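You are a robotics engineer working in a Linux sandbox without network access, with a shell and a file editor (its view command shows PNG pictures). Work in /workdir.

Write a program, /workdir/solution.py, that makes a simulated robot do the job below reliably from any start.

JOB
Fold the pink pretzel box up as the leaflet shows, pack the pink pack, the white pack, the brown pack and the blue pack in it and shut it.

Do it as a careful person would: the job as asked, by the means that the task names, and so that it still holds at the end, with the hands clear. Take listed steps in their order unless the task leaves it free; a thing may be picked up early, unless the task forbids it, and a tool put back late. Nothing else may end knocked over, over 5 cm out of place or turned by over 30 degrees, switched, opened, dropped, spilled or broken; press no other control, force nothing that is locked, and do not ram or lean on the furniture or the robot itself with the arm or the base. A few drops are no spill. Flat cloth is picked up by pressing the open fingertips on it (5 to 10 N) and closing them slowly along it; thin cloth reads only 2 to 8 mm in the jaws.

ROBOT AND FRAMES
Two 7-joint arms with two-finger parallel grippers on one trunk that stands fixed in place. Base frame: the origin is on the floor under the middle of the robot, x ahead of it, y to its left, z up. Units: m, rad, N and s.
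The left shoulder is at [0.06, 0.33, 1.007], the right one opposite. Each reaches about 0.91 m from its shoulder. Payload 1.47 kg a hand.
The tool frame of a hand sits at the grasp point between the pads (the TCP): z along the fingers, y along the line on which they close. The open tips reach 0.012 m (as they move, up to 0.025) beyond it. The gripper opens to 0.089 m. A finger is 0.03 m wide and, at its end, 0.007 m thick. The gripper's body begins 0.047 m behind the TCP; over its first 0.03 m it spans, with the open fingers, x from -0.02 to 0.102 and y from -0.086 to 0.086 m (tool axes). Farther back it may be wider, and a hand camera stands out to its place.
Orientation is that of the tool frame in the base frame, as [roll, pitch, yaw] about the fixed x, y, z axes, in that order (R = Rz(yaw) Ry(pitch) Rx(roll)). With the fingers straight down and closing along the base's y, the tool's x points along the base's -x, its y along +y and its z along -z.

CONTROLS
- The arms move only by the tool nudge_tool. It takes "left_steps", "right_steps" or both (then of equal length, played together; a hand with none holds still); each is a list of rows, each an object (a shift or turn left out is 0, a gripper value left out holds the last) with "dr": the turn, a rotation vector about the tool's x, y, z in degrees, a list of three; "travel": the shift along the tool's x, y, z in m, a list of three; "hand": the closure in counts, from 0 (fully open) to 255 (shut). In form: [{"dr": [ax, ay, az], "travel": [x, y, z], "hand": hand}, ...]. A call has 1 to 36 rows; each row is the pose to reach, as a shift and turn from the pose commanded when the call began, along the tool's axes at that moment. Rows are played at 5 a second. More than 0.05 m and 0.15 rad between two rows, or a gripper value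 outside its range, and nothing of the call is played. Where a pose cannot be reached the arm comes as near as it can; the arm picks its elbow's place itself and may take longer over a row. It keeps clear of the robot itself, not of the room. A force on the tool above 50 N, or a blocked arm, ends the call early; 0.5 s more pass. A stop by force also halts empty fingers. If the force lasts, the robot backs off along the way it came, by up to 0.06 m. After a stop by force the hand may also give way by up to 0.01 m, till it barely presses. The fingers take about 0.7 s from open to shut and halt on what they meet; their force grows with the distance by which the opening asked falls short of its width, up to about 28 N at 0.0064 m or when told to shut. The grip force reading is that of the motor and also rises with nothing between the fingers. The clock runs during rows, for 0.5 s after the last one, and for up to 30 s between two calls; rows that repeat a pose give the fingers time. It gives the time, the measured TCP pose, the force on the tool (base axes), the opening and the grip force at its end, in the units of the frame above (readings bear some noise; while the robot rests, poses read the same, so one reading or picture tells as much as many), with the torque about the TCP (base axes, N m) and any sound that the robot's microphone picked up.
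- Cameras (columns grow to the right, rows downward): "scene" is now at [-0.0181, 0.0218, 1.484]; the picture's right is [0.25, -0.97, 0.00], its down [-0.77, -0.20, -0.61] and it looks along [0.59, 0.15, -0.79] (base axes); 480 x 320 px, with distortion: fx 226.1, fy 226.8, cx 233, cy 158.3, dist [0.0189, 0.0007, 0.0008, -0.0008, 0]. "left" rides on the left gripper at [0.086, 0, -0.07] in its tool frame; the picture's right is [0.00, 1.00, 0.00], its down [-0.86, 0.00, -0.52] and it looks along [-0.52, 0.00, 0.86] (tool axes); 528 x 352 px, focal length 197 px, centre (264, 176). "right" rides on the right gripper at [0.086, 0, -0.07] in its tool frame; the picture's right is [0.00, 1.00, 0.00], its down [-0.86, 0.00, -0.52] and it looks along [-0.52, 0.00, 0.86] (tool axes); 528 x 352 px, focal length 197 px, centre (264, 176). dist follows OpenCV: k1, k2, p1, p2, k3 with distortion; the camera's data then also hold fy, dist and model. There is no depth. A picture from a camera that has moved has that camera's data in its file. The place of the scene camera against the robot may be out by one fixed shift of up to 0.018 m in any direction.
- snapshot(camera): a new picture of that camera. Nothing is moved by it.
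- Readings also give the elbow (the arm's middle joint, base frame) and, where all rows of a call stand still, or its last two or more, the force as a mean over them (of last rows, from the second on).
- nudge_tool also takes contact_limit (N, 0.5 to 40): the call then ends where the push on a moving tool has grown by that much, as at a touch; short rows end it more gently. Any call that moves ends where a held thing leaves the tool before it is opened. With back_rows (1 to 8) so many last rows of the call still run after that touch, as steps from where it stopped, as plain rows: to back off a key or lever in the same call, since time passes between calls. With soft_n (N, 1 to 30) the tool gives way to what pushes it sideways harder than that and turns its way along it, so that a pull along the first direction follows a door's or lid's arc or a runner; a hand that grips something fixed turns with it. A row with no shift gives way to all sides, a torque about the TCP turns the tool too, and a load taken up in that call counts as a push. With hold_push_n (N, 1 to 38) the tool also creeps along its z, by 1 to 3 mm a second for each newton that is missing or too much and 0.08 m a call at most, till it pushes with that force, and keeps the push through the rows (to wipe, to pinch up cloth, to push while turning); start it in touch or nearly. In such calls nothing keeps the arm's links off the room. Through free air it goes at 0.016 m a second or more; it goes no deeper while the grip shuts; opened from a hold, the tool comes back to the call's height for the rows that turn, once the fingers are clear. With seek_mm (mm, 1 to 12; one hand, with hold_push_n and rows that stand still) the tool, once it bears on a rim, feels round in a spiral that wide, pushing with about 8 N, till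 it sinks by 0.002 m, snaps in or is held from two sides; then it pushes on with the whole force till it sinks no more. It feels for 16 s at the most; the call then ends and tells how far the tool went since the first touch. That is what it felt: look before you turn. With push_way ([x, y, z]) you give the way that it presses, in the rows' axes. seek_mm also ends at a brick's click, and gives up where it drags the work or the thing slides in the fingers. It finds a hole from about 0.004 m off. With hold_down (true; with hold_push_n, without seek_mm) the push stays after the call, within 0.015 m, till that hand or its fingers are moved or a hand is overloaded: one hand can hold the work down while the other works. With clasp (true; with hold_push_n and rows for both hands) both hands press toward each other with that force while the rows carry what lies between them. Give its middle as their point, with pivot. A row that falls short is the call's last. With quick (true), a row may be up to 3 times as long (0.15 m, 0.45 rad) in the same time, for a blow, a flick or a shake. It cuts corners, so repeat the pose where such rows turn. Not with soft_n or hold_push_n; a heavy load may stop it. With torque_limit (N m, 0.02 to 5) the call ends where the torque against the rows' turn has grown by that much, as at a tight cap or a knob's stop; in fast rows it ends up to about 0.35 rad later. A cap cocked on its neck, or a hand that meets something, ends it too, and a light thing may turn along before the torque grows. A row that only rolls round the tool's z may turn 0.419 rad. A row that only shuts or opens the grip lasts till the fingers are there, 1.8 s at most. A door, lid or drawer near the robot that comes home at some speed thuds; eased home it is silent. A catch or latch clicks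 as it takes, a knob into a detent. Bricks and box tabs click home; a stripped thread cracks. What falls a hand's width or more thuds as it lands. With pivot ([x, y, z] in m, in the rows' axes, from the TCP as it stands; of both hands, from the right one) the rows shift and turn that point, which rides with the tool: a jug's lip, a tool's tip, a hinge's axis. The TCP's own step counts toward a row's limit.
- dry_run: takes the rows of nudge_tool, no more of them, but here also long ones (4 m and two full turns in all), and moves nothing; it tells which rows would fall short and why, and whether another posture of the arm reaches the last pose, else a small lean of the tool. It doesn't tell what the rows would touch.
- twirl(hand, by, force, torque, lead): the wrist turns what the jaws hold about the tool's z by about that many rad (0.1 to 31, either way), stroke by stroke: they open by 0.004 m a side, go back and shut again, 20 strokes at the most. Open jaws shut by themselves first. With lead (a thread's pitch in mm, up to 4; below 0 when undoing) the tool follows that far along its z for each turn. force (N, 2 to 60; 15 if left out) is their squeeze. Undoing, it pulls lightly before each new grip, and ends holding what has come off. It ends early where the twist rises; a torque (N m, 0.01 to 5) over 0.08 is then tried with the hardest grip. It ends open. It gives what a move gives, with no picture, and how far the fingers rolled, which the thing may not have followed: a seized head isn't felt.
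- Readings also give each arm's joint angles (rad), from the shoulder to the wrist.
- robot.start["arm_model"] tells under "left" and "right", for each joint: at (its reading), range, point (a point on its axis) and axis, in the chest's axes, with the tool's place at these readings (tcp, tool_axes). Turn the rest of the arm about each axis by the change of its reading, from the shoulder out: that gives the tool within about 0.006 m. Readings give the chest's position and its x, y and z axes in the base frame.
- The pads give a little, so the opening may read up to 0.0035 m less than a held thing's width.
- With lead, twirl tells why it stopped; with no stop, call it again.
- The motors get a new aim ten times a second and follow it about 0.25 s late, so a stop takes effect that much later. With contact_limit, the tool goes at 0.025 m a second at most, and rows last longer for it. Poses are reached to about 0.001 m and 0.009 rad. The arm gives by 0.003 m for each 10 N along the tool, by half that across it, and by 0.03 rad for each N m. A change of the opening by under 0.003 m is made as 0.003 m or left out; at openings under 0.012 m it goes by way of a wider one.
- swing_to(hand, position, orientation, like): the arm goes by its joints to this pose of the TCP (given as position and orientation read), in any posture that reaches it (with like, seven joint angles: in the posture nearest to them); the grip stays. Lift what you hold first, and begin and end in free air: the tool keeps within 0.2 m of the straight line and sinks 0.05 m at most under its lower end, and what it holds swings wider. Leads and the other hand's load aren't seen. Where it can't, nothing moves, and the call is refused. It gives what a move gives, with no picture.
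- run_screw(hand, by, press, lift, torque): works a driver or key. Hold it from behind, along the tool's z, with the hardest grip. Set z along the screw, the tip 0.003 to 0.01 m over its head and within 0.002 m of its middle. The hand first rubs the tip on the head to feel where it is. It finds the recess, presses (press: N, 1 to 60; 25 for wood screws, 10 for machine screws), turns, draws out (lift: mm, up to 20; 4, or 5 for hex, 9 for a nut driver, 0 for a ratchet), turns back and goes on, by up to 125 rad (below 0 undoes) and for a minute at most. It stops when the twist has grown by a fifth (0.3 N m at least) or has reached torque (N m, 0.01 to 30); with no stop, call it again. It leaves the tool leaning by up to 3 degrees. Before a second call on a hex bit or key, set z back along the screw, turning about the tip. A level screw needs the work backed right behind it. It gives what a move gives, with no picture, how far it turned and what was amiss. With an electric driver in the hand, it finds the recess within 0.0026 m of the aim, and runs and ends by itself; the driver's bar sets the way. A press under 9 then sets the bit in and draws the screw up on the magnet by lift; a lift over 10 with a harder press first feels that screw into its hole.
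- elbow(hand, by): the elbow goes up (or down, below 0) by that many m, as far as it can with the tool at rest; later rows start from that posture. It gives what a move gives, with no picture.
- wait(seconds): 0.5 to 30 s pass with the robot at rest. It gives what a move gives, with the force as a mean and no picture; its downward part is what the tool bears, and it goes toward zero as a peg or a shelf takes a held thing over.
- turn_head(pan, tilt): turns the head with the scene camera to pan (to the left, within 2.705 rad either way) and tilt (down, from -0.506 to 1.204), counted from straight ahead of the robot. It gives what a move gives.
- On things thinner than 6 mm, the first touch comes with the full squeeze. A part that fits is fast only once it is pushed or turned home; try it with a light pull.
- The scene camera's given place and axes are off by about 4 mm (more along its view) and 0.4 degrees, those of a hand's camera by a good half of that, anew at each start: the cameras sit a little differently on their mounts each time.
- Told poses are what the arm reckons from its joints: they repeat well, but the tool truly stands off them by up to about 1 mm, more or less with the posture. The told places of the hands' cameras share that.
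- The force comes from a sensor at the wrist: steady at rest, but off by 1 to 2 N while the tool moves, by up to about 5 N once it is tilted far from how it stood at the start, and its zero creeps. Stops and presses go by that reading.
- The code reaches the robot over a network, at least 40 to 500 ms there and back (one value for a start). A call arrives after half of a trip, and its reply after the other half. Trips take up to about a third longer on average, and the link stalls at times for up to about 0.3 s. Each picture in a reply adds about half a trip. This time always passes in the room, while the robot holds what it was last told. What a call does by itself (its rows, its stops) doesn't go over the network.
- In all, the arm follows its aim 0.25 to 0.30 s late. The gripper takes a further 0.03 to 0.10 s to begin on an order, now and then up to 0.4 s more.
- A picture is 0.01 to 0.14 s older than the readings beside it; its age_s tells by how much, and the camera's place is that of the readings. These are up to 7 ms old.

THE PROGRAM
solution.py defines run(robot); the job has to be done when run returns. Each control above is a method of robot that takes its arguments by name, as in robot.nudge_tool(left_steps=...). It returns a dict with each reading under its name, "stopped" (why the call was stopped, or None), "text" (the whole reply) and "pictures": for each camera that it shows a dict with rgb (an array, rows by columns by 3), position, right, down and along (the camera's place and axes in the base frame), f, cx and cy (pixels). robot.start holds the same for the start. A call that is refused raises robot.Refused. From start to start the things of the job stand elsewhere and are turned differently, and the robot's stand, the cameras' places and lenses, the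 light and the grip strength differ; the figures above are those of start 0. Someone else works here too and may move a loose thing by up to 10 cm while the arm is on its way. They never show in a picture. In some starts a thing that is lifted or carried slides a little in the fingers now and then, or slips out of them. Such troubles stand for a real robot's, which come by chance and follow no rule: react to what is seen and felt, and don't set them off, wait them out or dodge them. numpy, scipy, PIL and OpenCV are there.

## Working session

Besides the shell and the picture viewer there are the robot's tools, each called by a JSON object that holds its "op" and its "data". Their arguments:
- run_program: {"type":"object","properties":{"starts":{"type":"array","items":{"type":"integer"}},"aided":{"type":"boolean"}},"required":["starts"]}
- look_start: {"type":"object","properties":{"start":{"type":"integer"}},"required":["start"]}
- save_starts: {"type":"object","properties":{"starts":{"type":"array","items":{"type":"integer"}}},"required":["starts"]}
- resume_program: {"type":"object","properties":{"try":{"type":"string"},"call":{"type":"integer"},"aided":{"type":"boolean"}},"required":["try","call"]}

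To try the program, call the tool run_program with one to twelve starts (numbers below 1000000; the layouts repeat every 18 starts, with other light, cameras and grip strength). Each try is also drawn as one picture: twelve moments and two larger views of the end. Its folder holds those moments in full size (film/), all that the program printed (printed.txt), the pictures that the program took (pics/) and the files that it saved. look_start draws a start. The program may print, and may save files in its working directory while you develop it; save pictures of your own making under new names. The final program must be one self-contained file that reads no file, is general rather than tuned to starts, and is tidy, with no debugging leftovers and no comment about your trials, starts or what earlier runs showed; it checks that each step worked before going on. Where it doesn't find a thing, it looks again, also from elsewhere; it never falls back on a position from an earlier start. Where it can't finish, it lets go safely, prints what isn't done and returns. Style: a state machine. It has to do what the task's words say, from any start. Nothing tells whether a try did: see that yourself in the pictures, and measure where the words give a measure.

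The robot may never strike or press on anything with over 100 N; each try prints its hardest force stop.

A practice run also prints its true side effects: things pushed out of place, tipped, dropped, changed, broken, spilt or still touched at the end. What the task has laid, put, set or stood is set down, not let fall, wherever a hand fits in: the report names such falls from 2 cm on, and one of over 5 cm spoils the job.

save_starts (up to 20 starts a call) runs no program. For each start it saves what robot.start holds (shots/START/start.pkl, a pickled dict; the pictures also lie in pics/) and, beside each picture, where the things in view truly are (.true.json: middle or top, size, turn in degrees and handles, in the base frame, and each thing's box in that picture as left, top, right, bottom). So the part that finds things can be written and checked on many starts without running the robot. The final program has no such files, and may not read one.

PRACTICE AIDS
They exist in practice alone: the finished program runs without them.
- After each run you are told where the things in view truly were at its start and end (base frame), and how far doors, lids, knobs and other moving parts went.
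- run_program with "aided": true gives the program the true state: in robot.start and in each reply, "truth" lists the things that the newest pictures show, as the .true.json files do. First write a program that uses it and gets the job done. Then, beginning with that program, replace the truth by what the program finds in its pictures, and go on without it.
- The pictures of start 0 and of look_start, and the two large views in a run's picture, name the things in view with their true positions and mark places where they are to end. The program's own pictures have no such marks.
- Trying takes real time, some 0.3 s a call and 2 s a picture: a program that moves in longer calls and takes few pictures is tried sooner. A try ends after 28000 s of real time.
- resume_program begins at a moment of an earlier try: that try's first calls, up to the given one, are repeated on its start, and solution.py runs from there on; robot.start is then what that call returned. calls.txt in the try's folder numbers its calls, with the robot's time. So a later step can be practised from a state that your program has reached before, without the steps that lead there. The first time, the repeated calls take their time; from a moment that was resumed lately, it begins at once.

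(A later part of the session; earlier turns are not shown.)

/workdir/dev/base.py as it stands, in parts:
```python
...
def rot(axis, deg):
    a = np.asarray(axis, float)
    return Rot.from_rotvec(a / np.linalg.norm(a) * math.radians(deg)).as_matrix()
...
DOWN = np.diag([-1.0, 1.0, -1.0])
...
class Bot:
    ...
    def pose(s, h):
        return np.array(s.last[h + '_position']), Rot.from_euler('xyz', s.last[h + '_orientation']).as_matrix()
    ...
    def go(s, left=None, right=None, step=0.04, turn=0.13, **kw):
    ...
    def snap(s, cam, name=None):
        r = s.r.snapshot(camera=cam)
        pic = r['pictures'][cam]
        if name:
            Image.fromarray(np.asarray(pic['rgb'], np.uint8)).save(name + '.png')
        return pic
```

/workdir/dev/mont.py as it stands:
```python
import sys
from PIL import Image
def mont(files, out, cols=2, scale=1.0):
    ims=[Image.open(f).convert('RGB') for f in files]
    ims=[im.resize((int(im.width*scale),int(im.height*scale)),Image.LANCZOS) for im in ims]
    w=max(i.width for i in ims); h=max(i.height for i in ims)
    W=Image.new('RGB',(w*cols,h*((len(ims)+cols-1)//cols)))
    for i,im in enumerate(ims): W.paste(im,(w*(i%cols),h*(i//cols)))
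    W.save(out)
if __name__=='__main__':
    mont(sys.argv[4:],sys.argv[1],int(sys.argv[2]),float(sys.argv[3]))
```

View /workdir/tmp/a.png

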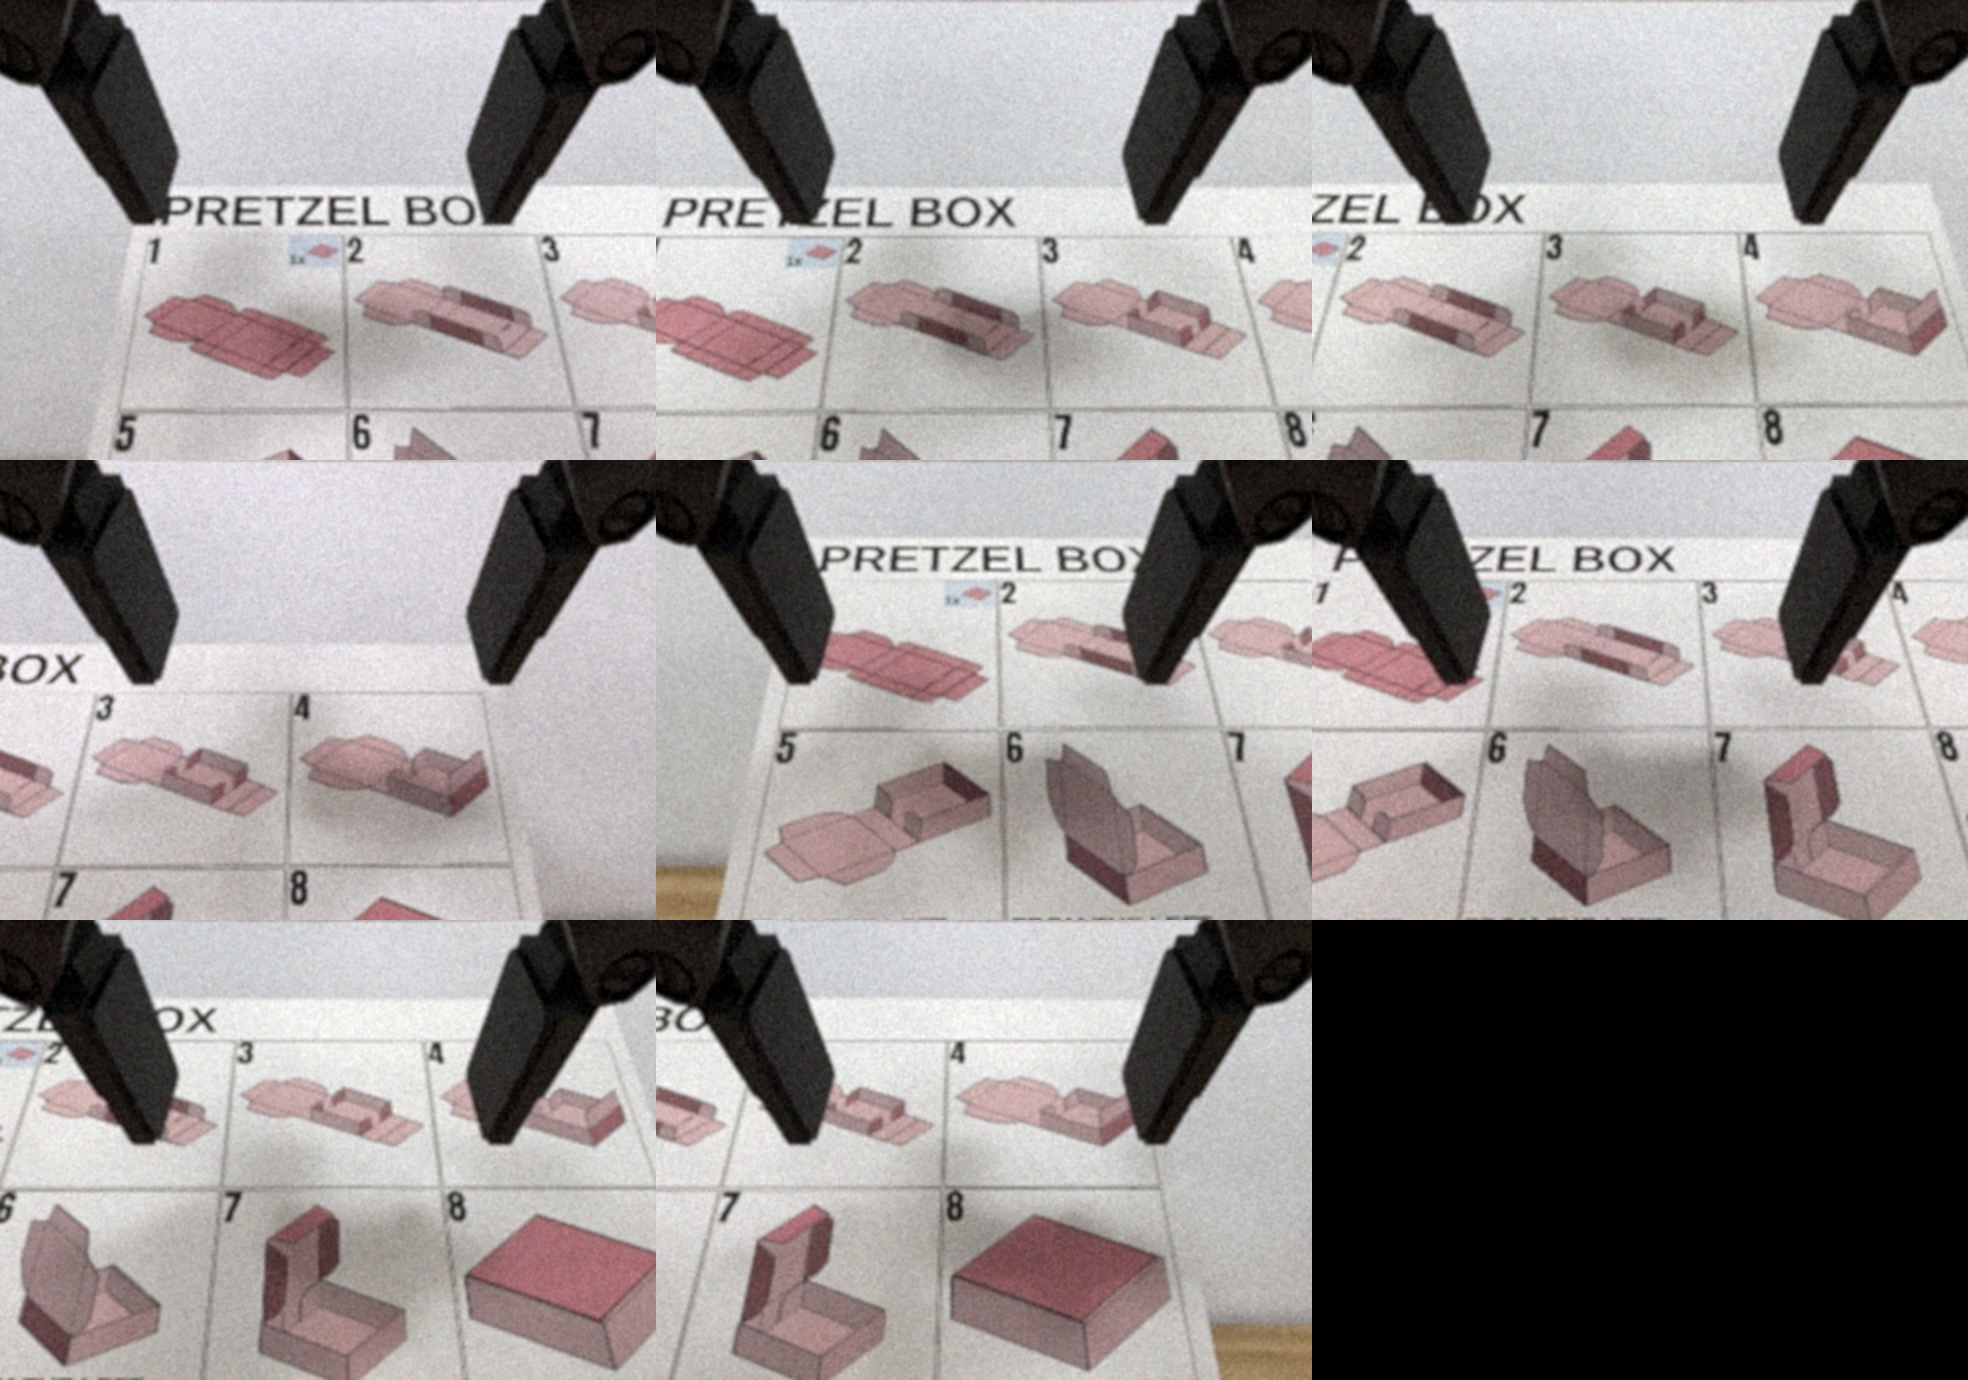

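```bash
cd /workdir; python3 -c "import mujoco" ; python3 -c "import matplotlib; print(matplotlib.__version__)"; pip list 2>/dev/null | head -40; cat > dev/geo.py <<'EOF'
import json,pickle,numpy as np,collections
acc=collections.defaultdict(list)
for s in range(18):
    T={}
    for c in ['scene','left','right']:
        for t in json.load(open(f'shots/{s}/pics/000_{c}.true.json'))['things']: T[t['name']]=t
    b=T['pink pretzel box']; c=np.array(b['centre'][:2])
    # refine yaw from panels on the centre line
    num=[]
    for n,sg in (('back wall',1),('front wall',-1),('lid',1),('inner wall',-1),('wall top',-1),('lid flap',1)):
        t=T.get('pink pretzel box '+n)
        if t: num.append(sg*(np.array(t['centre'][:2])-c)*np.linalg.norm(np.array(t['centre'][:2])-c))
    d=np.sum(num,0); yaw=np.arctan2(d[1],d[0])-np.pi/2
    R=np.array([[np.cos(yaw),-np.sin(yaw)],[np.sin(yaw),np.cos(yaw)]])
    print(s,c,np.degrees(yaw).round(2),[ (n,t['centre'],t.get('size'),t.get('yaw')) for n,t in T.items() if 'pretzel' not in n and 'pack' not in n])
    for n,t in T.items():
        if 'pivot' in t:
            acc[n].append(np.r_[R.T@(np.array(t['pivot'][:2])-c),R.T@(np.array(t['centre'][:2])-c),R.T@(np.array(t['handles'][0][:2])-c) if 'handles' in t else [0,0]])
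for n in sorted(acc): print(n[17:].ljust(16),len(acc[n]),(np.mean(acc[n],0)*1000).round(1))
EOF
python3 dev/geo.py
cat > dev/ortho.py <<'EOF'
import json,numpy as np,cv2,sys
def ortho(png,c,yaw,z=0.742,res=0.0005,ur=(-.17,.17),vr=(-.23,.38)):
    im=cv2.imread(png); cam=json.load(open(png[:-4]+'.json'))
    u=np.arange(*ur,res); v=np.arange(*vr,res)
    V,U=np.meshgrid(v,u)
    P=np.stack([c[0]+U*np.cos(yaw)-V*np.sin(yaw),c[1]+U*np.sin(yaw)+V*np.cos(yaw),0*U+z],-1)-cam['position']
    d=P@cam['along']
    return cv2.remap(im,(P@cam['right']/d*cam['f']+cam['cx']-.5).astype('f4'),(P@cam['down']/d*cam['f']+cam['cy']-.5).astype('f4'),cv2.INTER_CUBIC)
if __name__=='__main__':
    o=[]
    for k in ('016','018'):
        a=ortho(f'runs/002_start0/pics/{k}_left.png',(0.529,0.304),np.radians(-10.55))
        for v in range(-200,381,50): cv2.line(a,(int((v+230)*2),0),(int((v+230)*2),8),(255,255,255)); cv2.putText(a,str(v),(int((v+230)*2)-10,22),0,.4,(255,255,255))
        for u in range(-150,151,50): cv2.line(a,(0,int((u+170)*2)),(8,int((u+170)*2)),(255,255,255)); cv2.putText(a,str(u),(10,int((u+170)*2)+4),0,.4,(255,255,255))
        o.append(a)
    cv2.imwrite('tmp/a.png',np.vstack(o))
EOF
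python3 dev/ortho.py
```

```text
0 [0.529 0.304] -10.45 []
1 [0.543 0.095] 37.82 []
2 [0.475 0.174] 17.68 [('white tray', [0.56, -0.34, 0.75], [0.215, 0.215, 0.02], -90.0)]
3 [0.634 0.12 ] -26.85 [('white tray', [0.66, -0.44, 0.75], [0.215, 0.215, 0.02], -90.0)]
4 [0.502 0.188] -10.39 [('white tray', [0.51, -0.34, 0.75], [0.215, 0.215, 0.02], -90.0)]
5 [0.558 0.169] -5.93 [('white tray', [0.61, -0.34, 0.75], [0.215, 0.215, 0.02], -90.0)]
6 [0.459 0.251] 14.72 []
7 [0.465 0.055] 5.46 []
8 [0.536 0.234] -0.33 [('white tray', [0.51, -0.29, 0.75], [0.215, 0.215, 0.02], -90.0)]
9 [0.651 0.226] 18.35 [('white tray', [0.61, -0.34, 0.75], [0.215, 0.215, 0.02], -90.0)]
10 [0.629 0.169] -26.01 []
11 [0.621 0.111] 21.61 []
12 [0.588 0.145] 21.88 [('white tray', [0.61, -0.39, 0.75], [0.215, 0.215, 0.02], -90.0)]
13 [0.55  0.248] 9.61 [('white tray', [0.51, -0.29, 0.75], [0.215, 0.215, 0.02], -90.0)]
14 [0.551 0.18 ] -2.32 [('white tray', [0.61, -0.34, 0.75], [0.215, 0.215, 0.02], -90.0)]
15 [0.648 0.245] 25.68 [('white tray', [0.66, -0.29, 0.75], [0.215, 0.215, 0.02], -90.0)]
16 [0.611 0.21 ] 20.8 [('white tray', [0.66, -0.29, 0.75], [0.215, 0.215, 0.02], -90.0)]
17 [0.508 0.119] -36.36 [('white tray', [0.56, -0.34, 0.75], [0.215, 0.215, 0.02], -90.0)]
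back wall        18 [ -0.   87.1  -0.  114.3   0.    0. ]
front wall       18 [  -0.   -87.1   -0.  -114.3    0.     0. ]
inner wall       10 [ 0.000e+00 -1.458e+02 -1.000e-01 -1.723e+02 -1.000e-01 -1.913e+02]
left back ear    18 [-111.    84.8 -110.2  113.5  -99.3  135.6]
left front ear   18 [-110.9  -84.7 -110.3 -114.1  -99.4 -136.7]
left lid wing    12 [ -80.   225.1 -101.6  228.5 -118.9  241.5]
left side        18 [ -83.5   -0.  -110.5   -0.     0.     0. ]
lid              10 [ -0.  141.1   0.  224.9   0.    0. ]
right back ear   8 [110.9  84.8 110.2 113.5 106.  135.8]
right front ear  6 [ 110.9  -84.9  110.5 -114.   105.9 -136.7]
right side       13 [ 83.5   0.  110.5  -0.    0.    0. ]
wall top         16 [ 2.000e-01 -1.411e+02  1.000e-01 -1.437e+02  0.000e+00  0.000e+00]Traceback (most recent call last):
  File "<string>", line 1, in <module>
    import matplotlib; print(matplotlib.__version__)
    ^^^^^^^^^^^^^^^^^
ModuleNotFoundError: No module named 'matplotlib'
```

View /workdir/tmp/a.png

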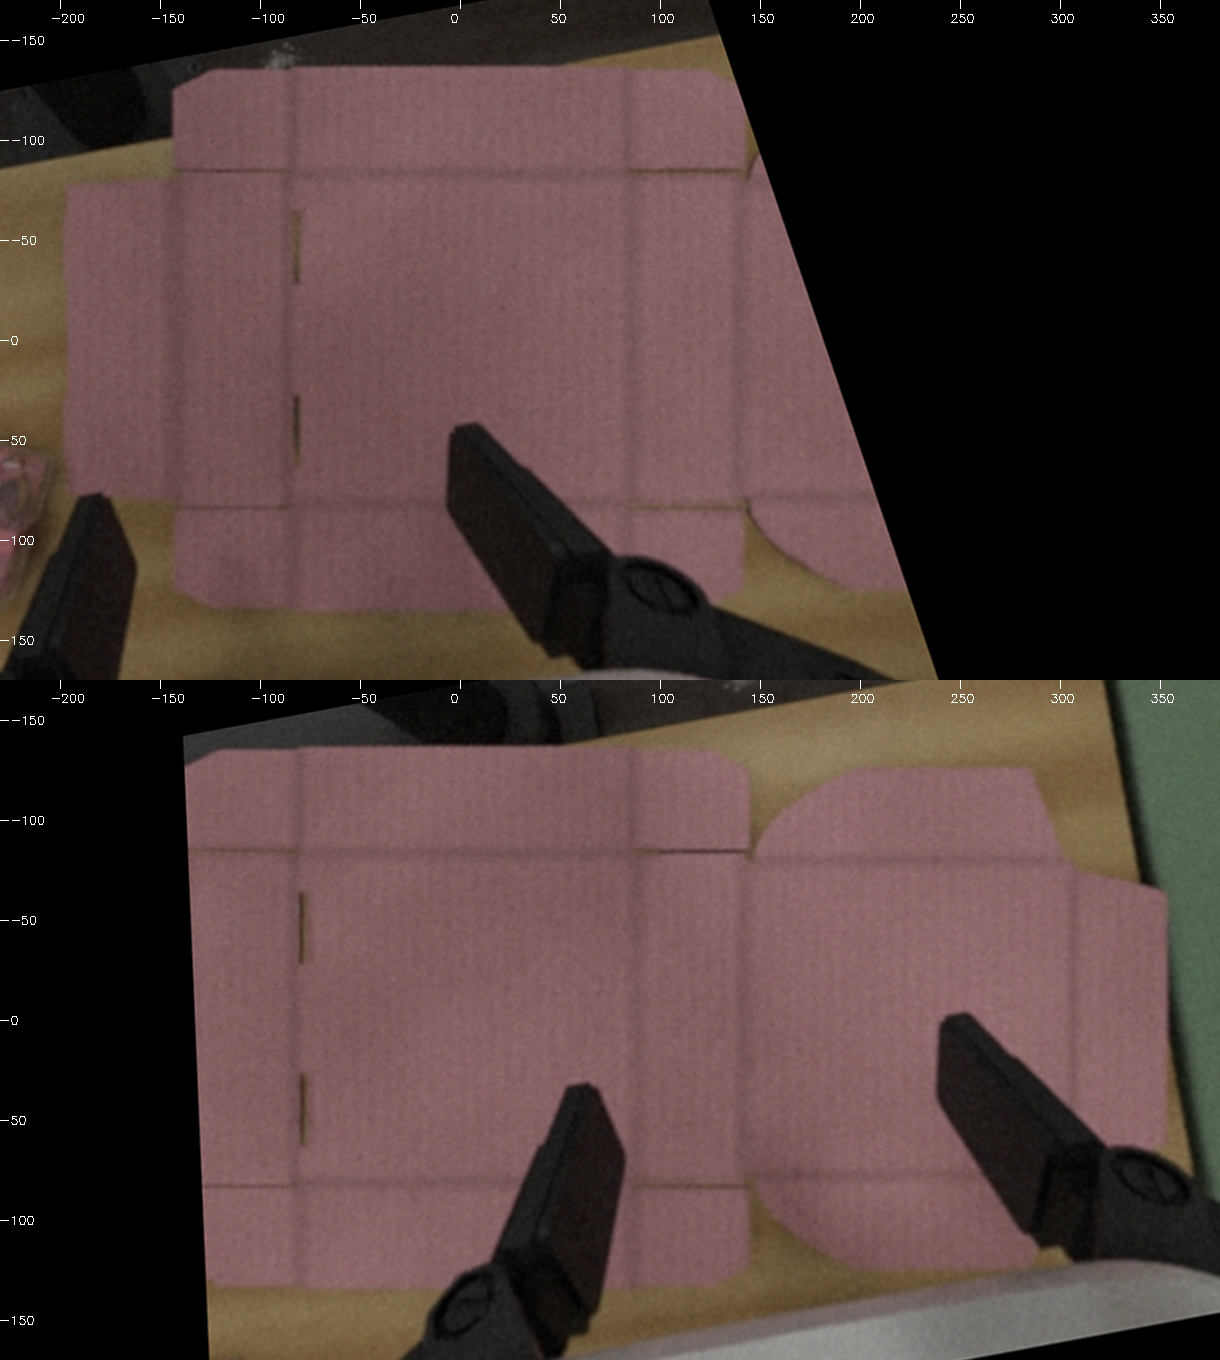

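```bash
cd /workdir; python3 -c "import mujoco; print(mujoco.__version__)"; python3 -c "import numba" ; which gcc g++ cc; python3 --version
cat > dev/t1.py <<'EOF'
def run(robot):
    b = Bot(robot)
    # right camera looks at the left gripper
    Rr = rot(Z, 90) @ rot(Y, -58.8) @ DOWN
    r = b.go(left=[([0.5, 0.25, 0.95], DOWN, 0.089)], right=[([0.5,-0.05,1.06], Rr, 0.089)])
    k=0
    for R in (DOWN, rot(Z,90)@DOWN):
        for g in (0.089,0.04,0.0):
            r = b.go(left=[([0.5, 0.25, 0.95], R, g)]+[(None,None,g)]*4, right=[([0.5,0.08,0.97], Rr, 0.089)])
            b.snap('right', f'g{k}'); k+=1
            print(b.pose('left')[0], r['left_width'], r['left_grasp_force'])
    r = b.go(left=[([0.5, 0.25, 0.9], DOWN, 0)], right=[([0.5,-0.05,1.0], Rr, 0.089)])
    b.snap('right', f'g{k}'); k+=1
    r = b.go(left=[([0.5, 0.25, 0.9], rot(Z,90)@DOWN, 0)], right=[([0.5,-0.05,1.0], Rr, 0.089)])
    b.snap('right', f'g{k}'); k+=1
    b.snap('left', f'g{k}'); k+=1
EOF
cat dev/base.py dev/t1.py > solution.py
```

```text
3.10.0
Python 3.13.15Traceback (most recent call last):
  File "<string>", line 1, in <module>
    import numba
ModuleNotFoundError: No module named 'numba'
which: no gcc in (/usr/local/sbin:/usr/local/bin:/usr/sbin:/usr/bin:/sbin:/bin)
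which: no g++ in (/usr/local/sbin:/usr/local/bin:/usr/sbin:/usr/bin:/sbin:/bin)
which: no cc in (/usr/local/sbin:/usr/local/bin:/usr/sbin:/usr/bin:/sbin:/bin)
```

{"op": "run_program", "data": {"starts": [10]}}

```text
start 10: the program ran to its end; ended at 29 s after 18 calls; force stops 0; side effects: none; picture: runs/004_start10/film.png
truly, at the start (base frame, m): pink pretzel box middle [0.629, 0.169, 0.741], turned -26.0 degrees; pink pack middle [0.518, -0.025, 0.752], turned 7.0 degrees; pink pretzel box inside top [0.629, 0.17, 0.742], turned -26.0 degrees; white pack middle [0.562, -0.132, 0.75], turned -93.0 degrees; brown pack middle [0.778, -0.045, 0.75], turned -6.0 degrees; blue pack middle [0.679, -0.076, 0.75], turned -123.0 degrees; pink pretzel box left side middle [0.529, 0.217, 0.741], turned to 0.0 degrees (shut 90.0, open 0.0); pink pretzel box left back ear middle [0.579, 0.319, 0.741], turned to 0.0 degrees (shut 90.0, open 0.0); pink pretzel box back wall middle [0.679, 0.271, 0.741], turned to -0.0 degrees (shut 90.0, open 0.0); pink pretzel box left front ear middle [0.479, 0.115, 0.741], turned to -0.0 degrees (shut 90.0, open 0.0); pink pretzel box front wall middle [0.578, 0.066, 0.741], turned to -0.0 degrees (shut 90.0, open 0.0); pink pretzel box right side middle [0.728, 0.12, 0.741], turned to -0.0 degrees (shut 90.0, open 0.0); pink pretzel box right back ear middle [0.777, 0.222, 0.741], turned to 0.0 degrees (shut 90.0, open 0.0); pink pretzel box left lid wing middle [0.637, 0.419, 0.741], turned to 0.0 degrees (shut 90.0, open 0.0); pink pretzel box lid middle [0.727, 0.371, 0.741], turned to 0.0 degrees (shut 90.0, open 0.0); pink pretzel box wall top middle [0.566, 0.04, 0.741], turned to -0.0 degrees (shut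 90.0, open 0.0)
truly, at the end (base frame, m): pink pretzel box middle [0.629, 0.169, 0.741], turned -26.0 degrees; pink pack middle [0.518, -0.025, 0.752], turned 7.0 degrees; pink pretzel box inside top [0.629, 0.17, 0.742], turned -26.0 degrees; white pack middle [0.562, -0.132, 0.75], turned -93.0 degrees; brown pack middle [0.778, -0.045, 0.75], turned -6.0 degrees; blue pack middle [0.679, -0.076, 0.75], turned -123.0 degrees; pink pretzel box left side middle [0.529, 0.217, 0.741], turned to 0.0 degrees (shut 90.0, open 0.0); pink pretzel box left back ear middle [0.579, 0.319, 0.741], turned to 0.0 degrees (shut 90.0, open 0.0); pink pretzel box left front ear middle [0.479, 0.115, 0.741], turned to -0.0 degrees (shut 90.0, open 0.0); pink pretzel box inner wall middle [0.553, 0.014, 0.741], turned to -0.0 degrees (shut 90.0, open 0.0); pink pretzel box wall top middle [0.566, 0.04, 0.741], turned to -0.0 degrees (shut 90.0, open 0.0); pink pretzel box back wall middle [0.679, 0.271, 0.741], turned to -0.0 degrees (shut 90.0, open 0.0); pink pretzel box front wall middle [0.578, 0.066, 0.741], turned to -0.0 degrees (shut 90.0, open 0.0); pink pretzel box left lid wing middle [0.637, 0.419, 0.741], turned to 0.0 degrees (shut 90.0, open 0.0); pink pretzel box right front ear middle [0.678, 0.018, 0.741], turned to -0.0 degrees (shut 90.0, open 0.0); pink pretzel box lid middle [0.727, 0.371, 0.741], turned to 0.0 degrees (shut 90.0, open 0.0)
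truly, parts that move: pink pretzel box left side turns from 90 (shut) to 0 (open) degrees: 0 at the start, 0 to 0 on the way, 0 at the end; pink pretzel box left back ear turns from 90 (shut) to 0 (open) degrees: 0 at the start, 0 to 0 on the way, 0 at the end; pink pretzel box back wall turns from 90 (shut) to 0 (open) degrees: -0 at the start, -0 to -0 on the way, -0 at the end; pink pretzel box left front ear turns from 90 (shut) to 0 (open) degrees: -0 at the start, -0 to -0 on the way, -0 at the end; pink pretzel box front wall turns from 90 (shut) to 0 (open) degrees: -0 at the start, -0 to -0 on the way, -0 at the end; pink pretzel box right side turns from 90 (shut) to 0 (open) degrees: -0 at the start, -0 to -0 on the way, -0 at the end; pink pretzel box right back ear turns from 90 (shut) to 0 (open) degrees: 0 at the start, 0 to 0 on the way, 0 at the end; pink pretzel box left lid wing turns from 90 (shut) to 0 (open) degrees: 0 at the start, 0 to 0 on the way, 0 at the end
[0.4999 0.2503 0.9497] 0.0888 0.0
[0.4999 0.2503 0.9497] 0.0396 0.1
[0.4999 0.2503 0.9497] 0.0 18.1
[0.4998 0.2505 0.9496] 0.0888 0.0
[0.4998 0.2505 0.9496] 0.04 0.1
[0.4998 0.2505 0.9496] 0.0 17.8
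```

```bash
cd /workdir; python3 -c "
from PIL import Image, ImageOps
for i in range(9): ImageOps.autocontrast(Image.open(f'runs/004_start10/g{i}.png').rotate(180).crop((100,20,428,280))).save(f'tmp/l{i}.png')
"; python3 dev/mont.py tmp/a.png 3 1.8 tmp/l?.png; ls runs/004_start10/film; python3 dev/mont.py tmp/b.png 2 1 runs/004_start10/film/*{3,7}.*
```

```text
00_0s.png
01_5s.png
02_5s.png
03_11s.png
04_11s.png
05_16s.png
06_16s.png
07_21s.png
08_21s.png
09_28s.png
10_28s.png
11_29s.pngTraceback (most recent call last):
  File "/workdir/dev/mont.py", line 11, in <module>
    mont(sys.argv[4:],sys.argv[1],int(sys.argv[2]),float(sys.argv[3]))
    ~~~~^^^^^^^^^^^^^^^^^^^^^^^^^^^^^^^^^^^^^^^^^^^^^^^^^^^^^^^^^^^^^^
  File "/workdir/dev/mont.py", line 4, in mont
    ims=[Image.open(f).convert('RGB') for f in files]
         ~~~~~~~~~~^^^
    fp = builtins.open(filename, "rb")
FileNotFoundError: [Errno 2] No such file or directory: 'runs/004_start10/film/*3.*'
```

View /workdir/tmp/a.png

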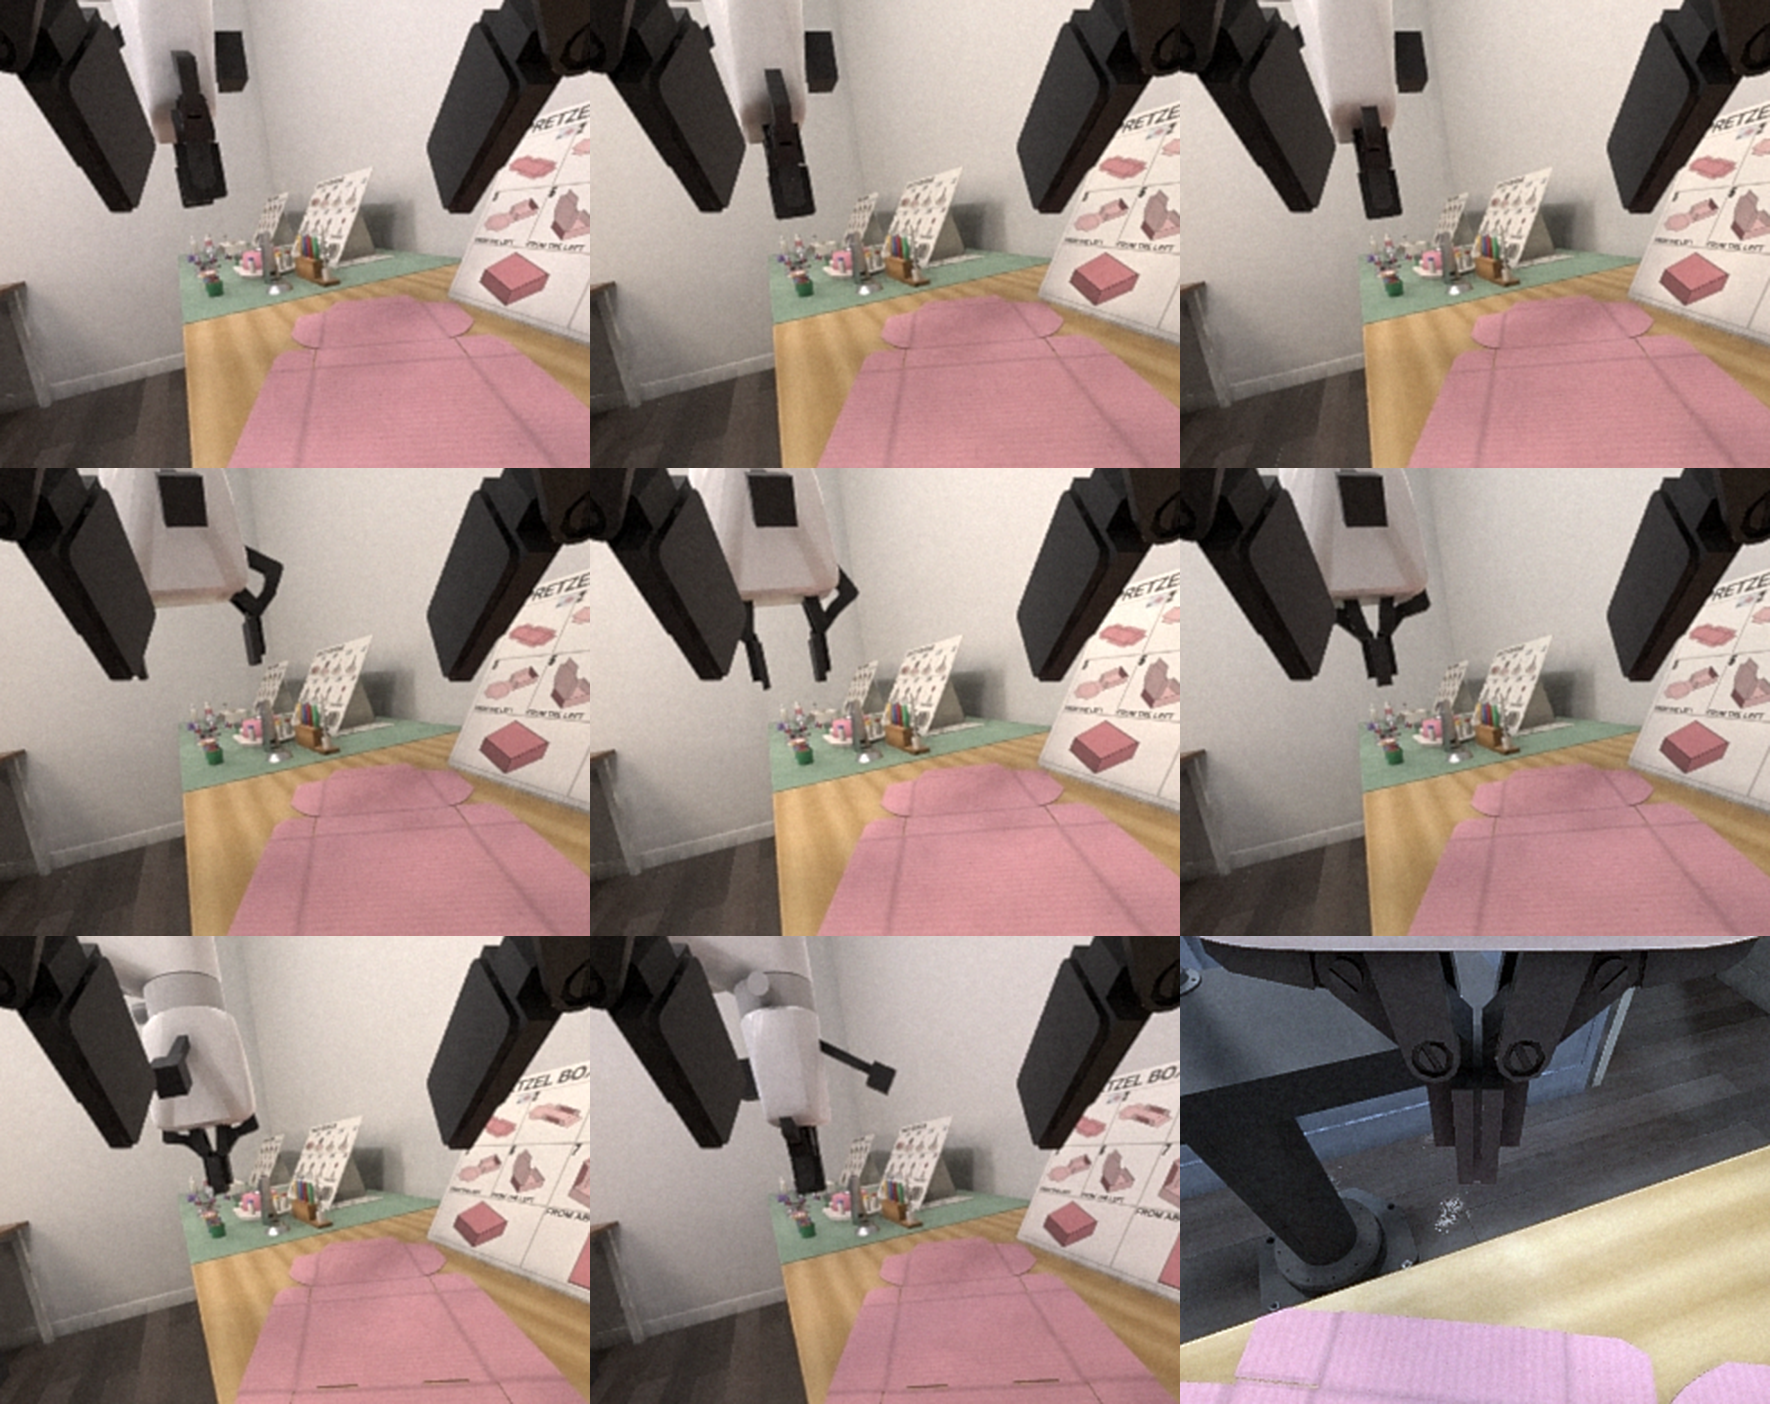

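View /workdir/runs/004_start10/film.png

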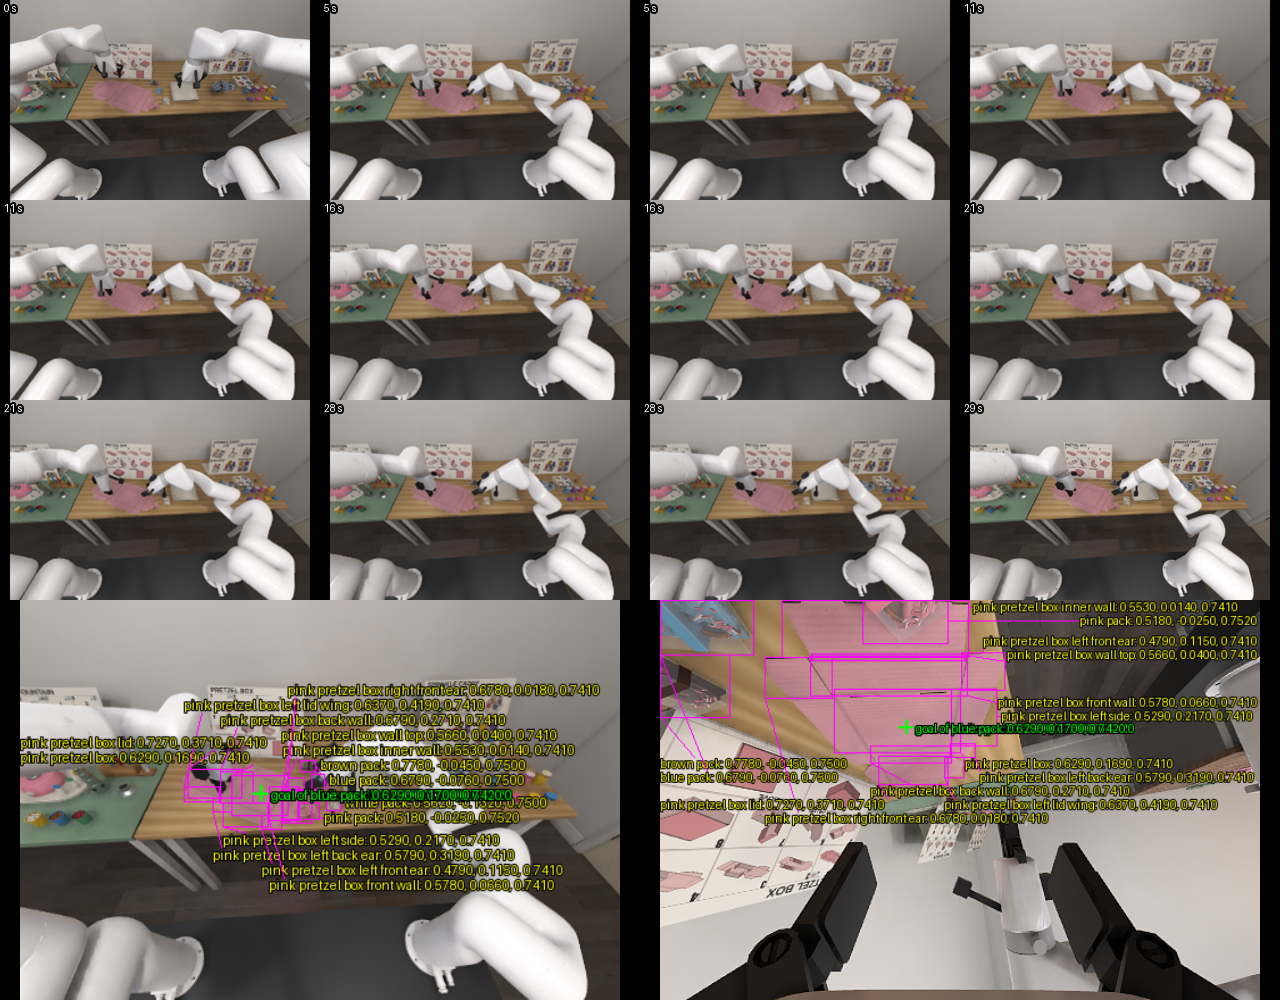

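```bash
cd /workdir; cat >> dev/base.py <<'EOF'

def truth(r, show=True):
    T = {t['name'].replace('pink pretzel box ', ''): t for t in r.get('truth', [])}
    if show:
        b = T.get('pink pretzel box')
        print('   T', b and (b['centre'], b['yaw'], b['tilt']), {n: t['now'] for n, t in T.items() if 'now' in t and abs(t['now']) > 0.5})
    return T

class Frame:
    def __init__(s, c, yaw):
        s.c = np.array([c[0], c[1], 0.74]); s.R = rot(Z, yaw)
    def p(s, u, v, z):
        return s.c + s.R @ np.array([u, v, z])
    def inv(s, p):
        return s.R.T @ (np.asarray(p) - s.c)

def tiplen(w):
    return 0.012 + 0.013 * (1 - (w / 0.089) ** 2)
EOF
cat > dev/t1.py <<'EOF'
def run(robot):
    b = Bot(robot)
    F = Frame((0.529,0.304), -10.45)
    # holder: right hand, leaning to -v
    Rh = F.R @ rot(X, 40) @ rot(Z,-90) @ DOWN @ rot(Z,0)
    Rh = F.R @ rot(X, 40) @ DOWN
    tip = F.p(0.0,-0.055,0.02)
    Rl = F.R @ rot(Y, 3) @ rot(Z, 90) @ DOWN
    r=b.go(left=[(F.p(0.1,0.08,0.25), F.R@rot(Z,140)@DOWN),(None, F.R@rot(Z,270)@DOWN)], right=[(tip - Rh[:,2]*0.025+Z*0.1, Rh, 0),(tip - Rh[:,2]*0.025, Rh, 0)])
    r=b.go(right=[(tip - Rh[:,2]*0.025 - Z*0.03, Rh, 0)], contact_limit=6, step=0.003)
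    print(r['text'])
    r=robot.wait(seconds=0.5); print(r['right_wrist_force'], F.inv(b.pose('right')[0]+Rh[:,2]*0.025))
    Rl = F.R @ rot(Y, 3) @ rot(Z, 270) @ DOWN
    off = Rl[:,2]*0.012 + F.R@rot(Y,3)@X*0.0445
    def L(u,z): return (F.p(u,0.04,z)-off, Rl, 0.089)
    r=b.go(left=[L(0.147,0.1),L(0.147,0.012)])
    r=robot.wait(seconds=0.5); f0=np.array(r['left_wrist_force'])
    def rep(tag):
        r=robot.wait(seconds=0.5); b.last=r
        print(tag, (F.inv(b.pose('left')[0]+off)*1000).round(1), (F.R.T@(np.array(r['left_wrist_force'])-f0)).round(1), r['right_wrist_force'])
        truth(r)
    r=b.go(left=[L(0.147,-0.005)], contact_limit=2, step=0.001)
    rep('down')
    z0=F.inv(b.pose('left')[0]+off)[2]
    b.snap('scene')
    for u in (0.142,0.140,0.139,0.138,0.137,0.136):
        b.go(left=[L(u,z0+0.0003)]); rep(f'in {u}')
    for a in (2,4,7,10,15,20,30,40):
        rr=0.0525
        b.go(left=[L(0.0835+rr*math.cos(math.radians(a)),z0+0.0003+rr*math.sin(math.radians(a)))]); rep(f'a {a}')
    b.snap('left','e1')
    b.go(left=[L(0.147,0.04)]); rep('off')
    b.snap('left','e2')
EOF
cat dev/base.py dev/t1.py > solution.py
```

```text
(no output)
```

{"op": "run_program", "data": {"starts": [0], "aided": true}}

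```text
start 0: the program ran to its end; ended at 59 s after 40 calls; force stops 0; side effects: wb box is still touched; picture: runs/005_start0/film.png
truly, at the start (base frame, m): pink pretzel box middle [0.529, 0.304, 0.741], turned -11.0 degrees; pink pack middle [0.572, 0.051, 0.75], turned -117.0 degrees; pink pretzel box inside top [0.529, 0.305, 0.742], turned -11.0 degrees; white pack middle [0.582, -0.062, 0.75], turned 173.0 degrees; brown pack middle [0.721, 0.142, 0.75], turned 111.0 degrees; blue pack middle [0.457, -0.044, 0.75], turned -59.0 degrees; pink pretzel box left side middle [0.42, 0.324, 0.741], turned to -0.0 degrees (shut 90.0, open 0.0); pink pretzel box left front ear middle [0.4, 0.212, 0.741], turned to -0.0 degrees (shut 90.0, open 0.0); pink pretzel box left back ear middle [0.442, 0.436, 0.741], turned to 0.0 degrees (shut 90.0, open 0.0); pink pretzel box front wall middle [0.508, 0.191, 0.741], turned to -0.0 degrees (shut 90.0, open 0.0); pink pretzel box back wall middle [0.55, 0.416, 0.741], turned to -0.0 degrees (shut 90.0, open 0.0); pink pretzel box wall top middle [0.503, 0.163, 0.741], turned to -0.0 degrees (shut 90.0, open 0.0); pink pretzel box inner wall middle [0.498, 0.134, 0.741], turned to -0.0 degrees (shut 90.0, open 0.0); pink pretzel box right side middle [0.638, 0.284, 0.741], turned to -0.0 degrees (shut 90.0, open 0.0); pink pretzel box left lid wing middle [0.471, 0.547, 0.741], turned to 0.0 degrees (shut 90.0, open 0.0); pink pretzel box right front ear middle [0.617, 0.172, 0.741], turned to -0.0 degrees (shut 90.0, open 0.0)
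truly, at the end (base frame, m): pink pretzel box middle [0.527, 0.305, 0.741], turned -10.0 degrees; pink pretzel box inside top [0.528, 0.306, 0.742], turned -10.0 degrees; white pack middle [0.582, -0.062, 0.75], turned 173.0 degrees; brown pack middle [0.721, 0.142, 0.75], turned 111.0 degrees; blue pack middle [0.457, -0.044, 0.75], turned -59.0 degrees; pink pretzel box front wall middle [0.507, 0.193, 0.741], turned to 0.0 degrees (shut 90.0, open 0.0); pink pretzel box right side middle [0.636, 0.285, 0.741], turned to 0.0 degrees (shut 90.0, open 0.0); pink pretzel box wall top middle [0.501, 0.164, 0.741], turned to -0.0 degrees (shut 90.0, open 0.0); pink pretzel box right back ear middle [0.656, 0.397, 0.741], turned to 0.0 degrees (shut 90.0, open 0.0); pink pretzel box inner wall middle [0.496, 0.136, 0.741], turned to -0.0 degrees (shut 90.0, open 0.0); pink pretzel box right front ear middle [0.615, 0.173, 0.741], turned to 0.0 degrees (shut 90.0, open 0.0); pink pretzel box left front ear middle [0.398, 0.213, 0.741], turned to 0.0 degrees (shut 90.0, open 0.0); pink pretzel box left side middle [0.419, 0.325, 0.741], turned to 0.0 degrees (shut 90.0, open 0.0); pink pretzel box back wall middle [0.548, 0.418, 0.741], turned to -0.0 degrees (shut 90.0, open 0.0); pink pretzel box right lid wing middle [0.669, 0.512, 0.741], turned to 0.0 degrees (shut 90.0, open 0.0); pink pretzel box left back ear middle [0.44, 0.437, 0.741], turned to 0.0 degrees (shut 90.0, open 0.0)
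truly, parts that move: pink pretzel box left side turns from 90 (shut) to 0 (open) degrees: -0 at the start, -0 to -0 on the way, 0 at the end; pink pretzel box left front ear turns from 90 (shut) to 0 (open) degrees: -0 at the start, -0 to -0 on the way, 0 at the end; pink pretzel box left back ear turns from 90 (shut) to 0 (open) degrees: 0 at the start, 0 to 0 on the way, 0 at the end; pink pretzel box front wall turns from 90 (shut) to 0 (open) degrees: -0 at the start, -0 to -0 on the way, 0 at the end; pink pretzel box back wall turns from 90 (shut) to 0 (open) degrees: -0 at the start, -0 to -0 on the way, -0 at the end; pink pretzel box wall top turns from 90 (shut) to 0 (open) degrees: -0 at the start, -0 to -0 on the way, -0 at the end; pink pretzel box inner wall turns from 90 (shut) to 0 (open) degrees: -0 at the start, -0 to -0 on the way, -0 at the end; pink pretzel box right side turns from 90 (shut) to 0 (open) degrees: -0 at the start, -0 to -0 on the way, 0 at the end
sition: [0.5169, 0.2348, 0.7633]
right_orientation: [2.442, 0.002, 2.964]
right_wrist_force: [-0.1, -0.1, 0.9]
right_wrist_torque: [0.0, 0.0, 0.03]
right_width: 0.0
right_grasp_force: 22.8
right_joint angles: [0.545, 0.935, 0.426, 1.569, 0.62, 0.138, -2.85]
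right_elbow: [0.2751, -0.1751, 1.142]
right joints allow a turn about the tool's z of: [6.283, -1.396]
chest position: [-0.0001, -0.0002, 1.007]
chest axes: [[1.0, 0.0, 0.0], [0.0, 1.0, 0.0], [0.0, 0.0, 1.0]]
head pan, tilt: [0.255, 0.911]
stopped in row 9 (right hand): the force on the tool changed by as much as was asked; the commanded pose now lies on the row's line, as far along as the tool got
[0.2, 0.2, 0.2] [ 0.00065201 -0.05417719  0.00414889]
STOPPED stopped in row 14 (left hand): the force on the tool changed by as much as was asked; the commanded pose now lies on the row's line, as far along as the tool got
down [146.9  40.8   0.7] [0.3 0.4 0.5] [0.1, 0.0, 0.2]
   T ([0.53, 0.305, 0.741], -11.0, 0) {}
in 0.142 [141.7  39.6   0.6] [ 0.2  0.2 -0.4] [0.2, 0.1, 0.1]
   T ([0.53, 0.305, 0.741], -11.0, 0) {}
in 0.14 [139.4  39.2   0.6] [ 0.2  0.  -0.4] [0.2, -0.1, 0.2]
   T ([0.53, 0.305, 0.741], -11.0, 0) {}
in 0.139 [139.4  39.2   0.6] [ 0.2  0.  -0.3] [-0.1, 0.0, 0.2]
   T ([0.53, 0.305, 0.741], -11.0, 0) {}
in 0.138 [138.1  40.1   0.6] [ 0.4 -0.   0.2] [-0.1, 0.0, -0.1]
   T ([0.53, 0.305, 0.741], -11.0, 0) {}
in 0.137 [136.8  39.2   0.6] [0.5 0.2 0. ] [-0.2, 0.0, 0.1]
   T ([0.529, 0.305, 0.741], -11.0, 0) {}
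in 0.136 [135.5  39.9   0.7] [0.1 0.4 0. ] [-0.1, -0.2, 0.2]
   T ([0.527, 0.305, 0.741], -10.0, 0) {}
a 2 [135.8  39.2   2.4] [0.  0.4 0.2] [0.1, 0.2, 0.1]
   T ([0.527, 0.305, 0.741], -10.0, 0) {}
a 4 [135.7  39.2   3.9] [-0.1 -0.   0.2] [-0.1, 0.2, 0.1]
   T ([0.527, 0.305, 0.741], -10.0, 0) {}
a 7 [135.4  39.1   6.8] [-0.4  0.1 -0.1] [-0.1, -0.1, -0.1]
   T ([0.527, 0.305, 0.741], -10.0, 0) {}
a 10 [135.3  39.5   9.2] [ 0.  -0.2 -0.2] [0.1, 0.1, 0.3]
   T ([0.527, 0.305, 0.741], -10.0, 0) {}
a 15 [134.2  40.   13.7] [-0.3  0.2  0.1] [0.1, 0.0, 0.1]
   T ([0.527, 0.305, 0.741], -10.0, 0) {}
a 20 [133.1  39.6  18.2] [ 0.4 -0.  -0.1] [-0.1, 0.1, 0.1]
   T ([0.527, 0.305, 0.741], -10.0, 0) {}
a 30 [129.2  39.9  26.1] [0.3 0.1 0.1] [0.1, 0.2, 0.2]
   T ([0.527, 0.305, 0.741], -10.0, 0) {}
a 40 [123.4  39.3  34. ] [-0.1 -0.4  0. ] [-0.1, 0.1, -0.1]
   T ([0.527, 0.305, 0.741], -10.0, 0) {}
off [146.7  39.5  38.9] [ 0.2 -0.2 -0.2] [-0.1, -0.1, -0.1]
   T ([0.527, 0.305, 0.741], -10.0, 0) {}
```

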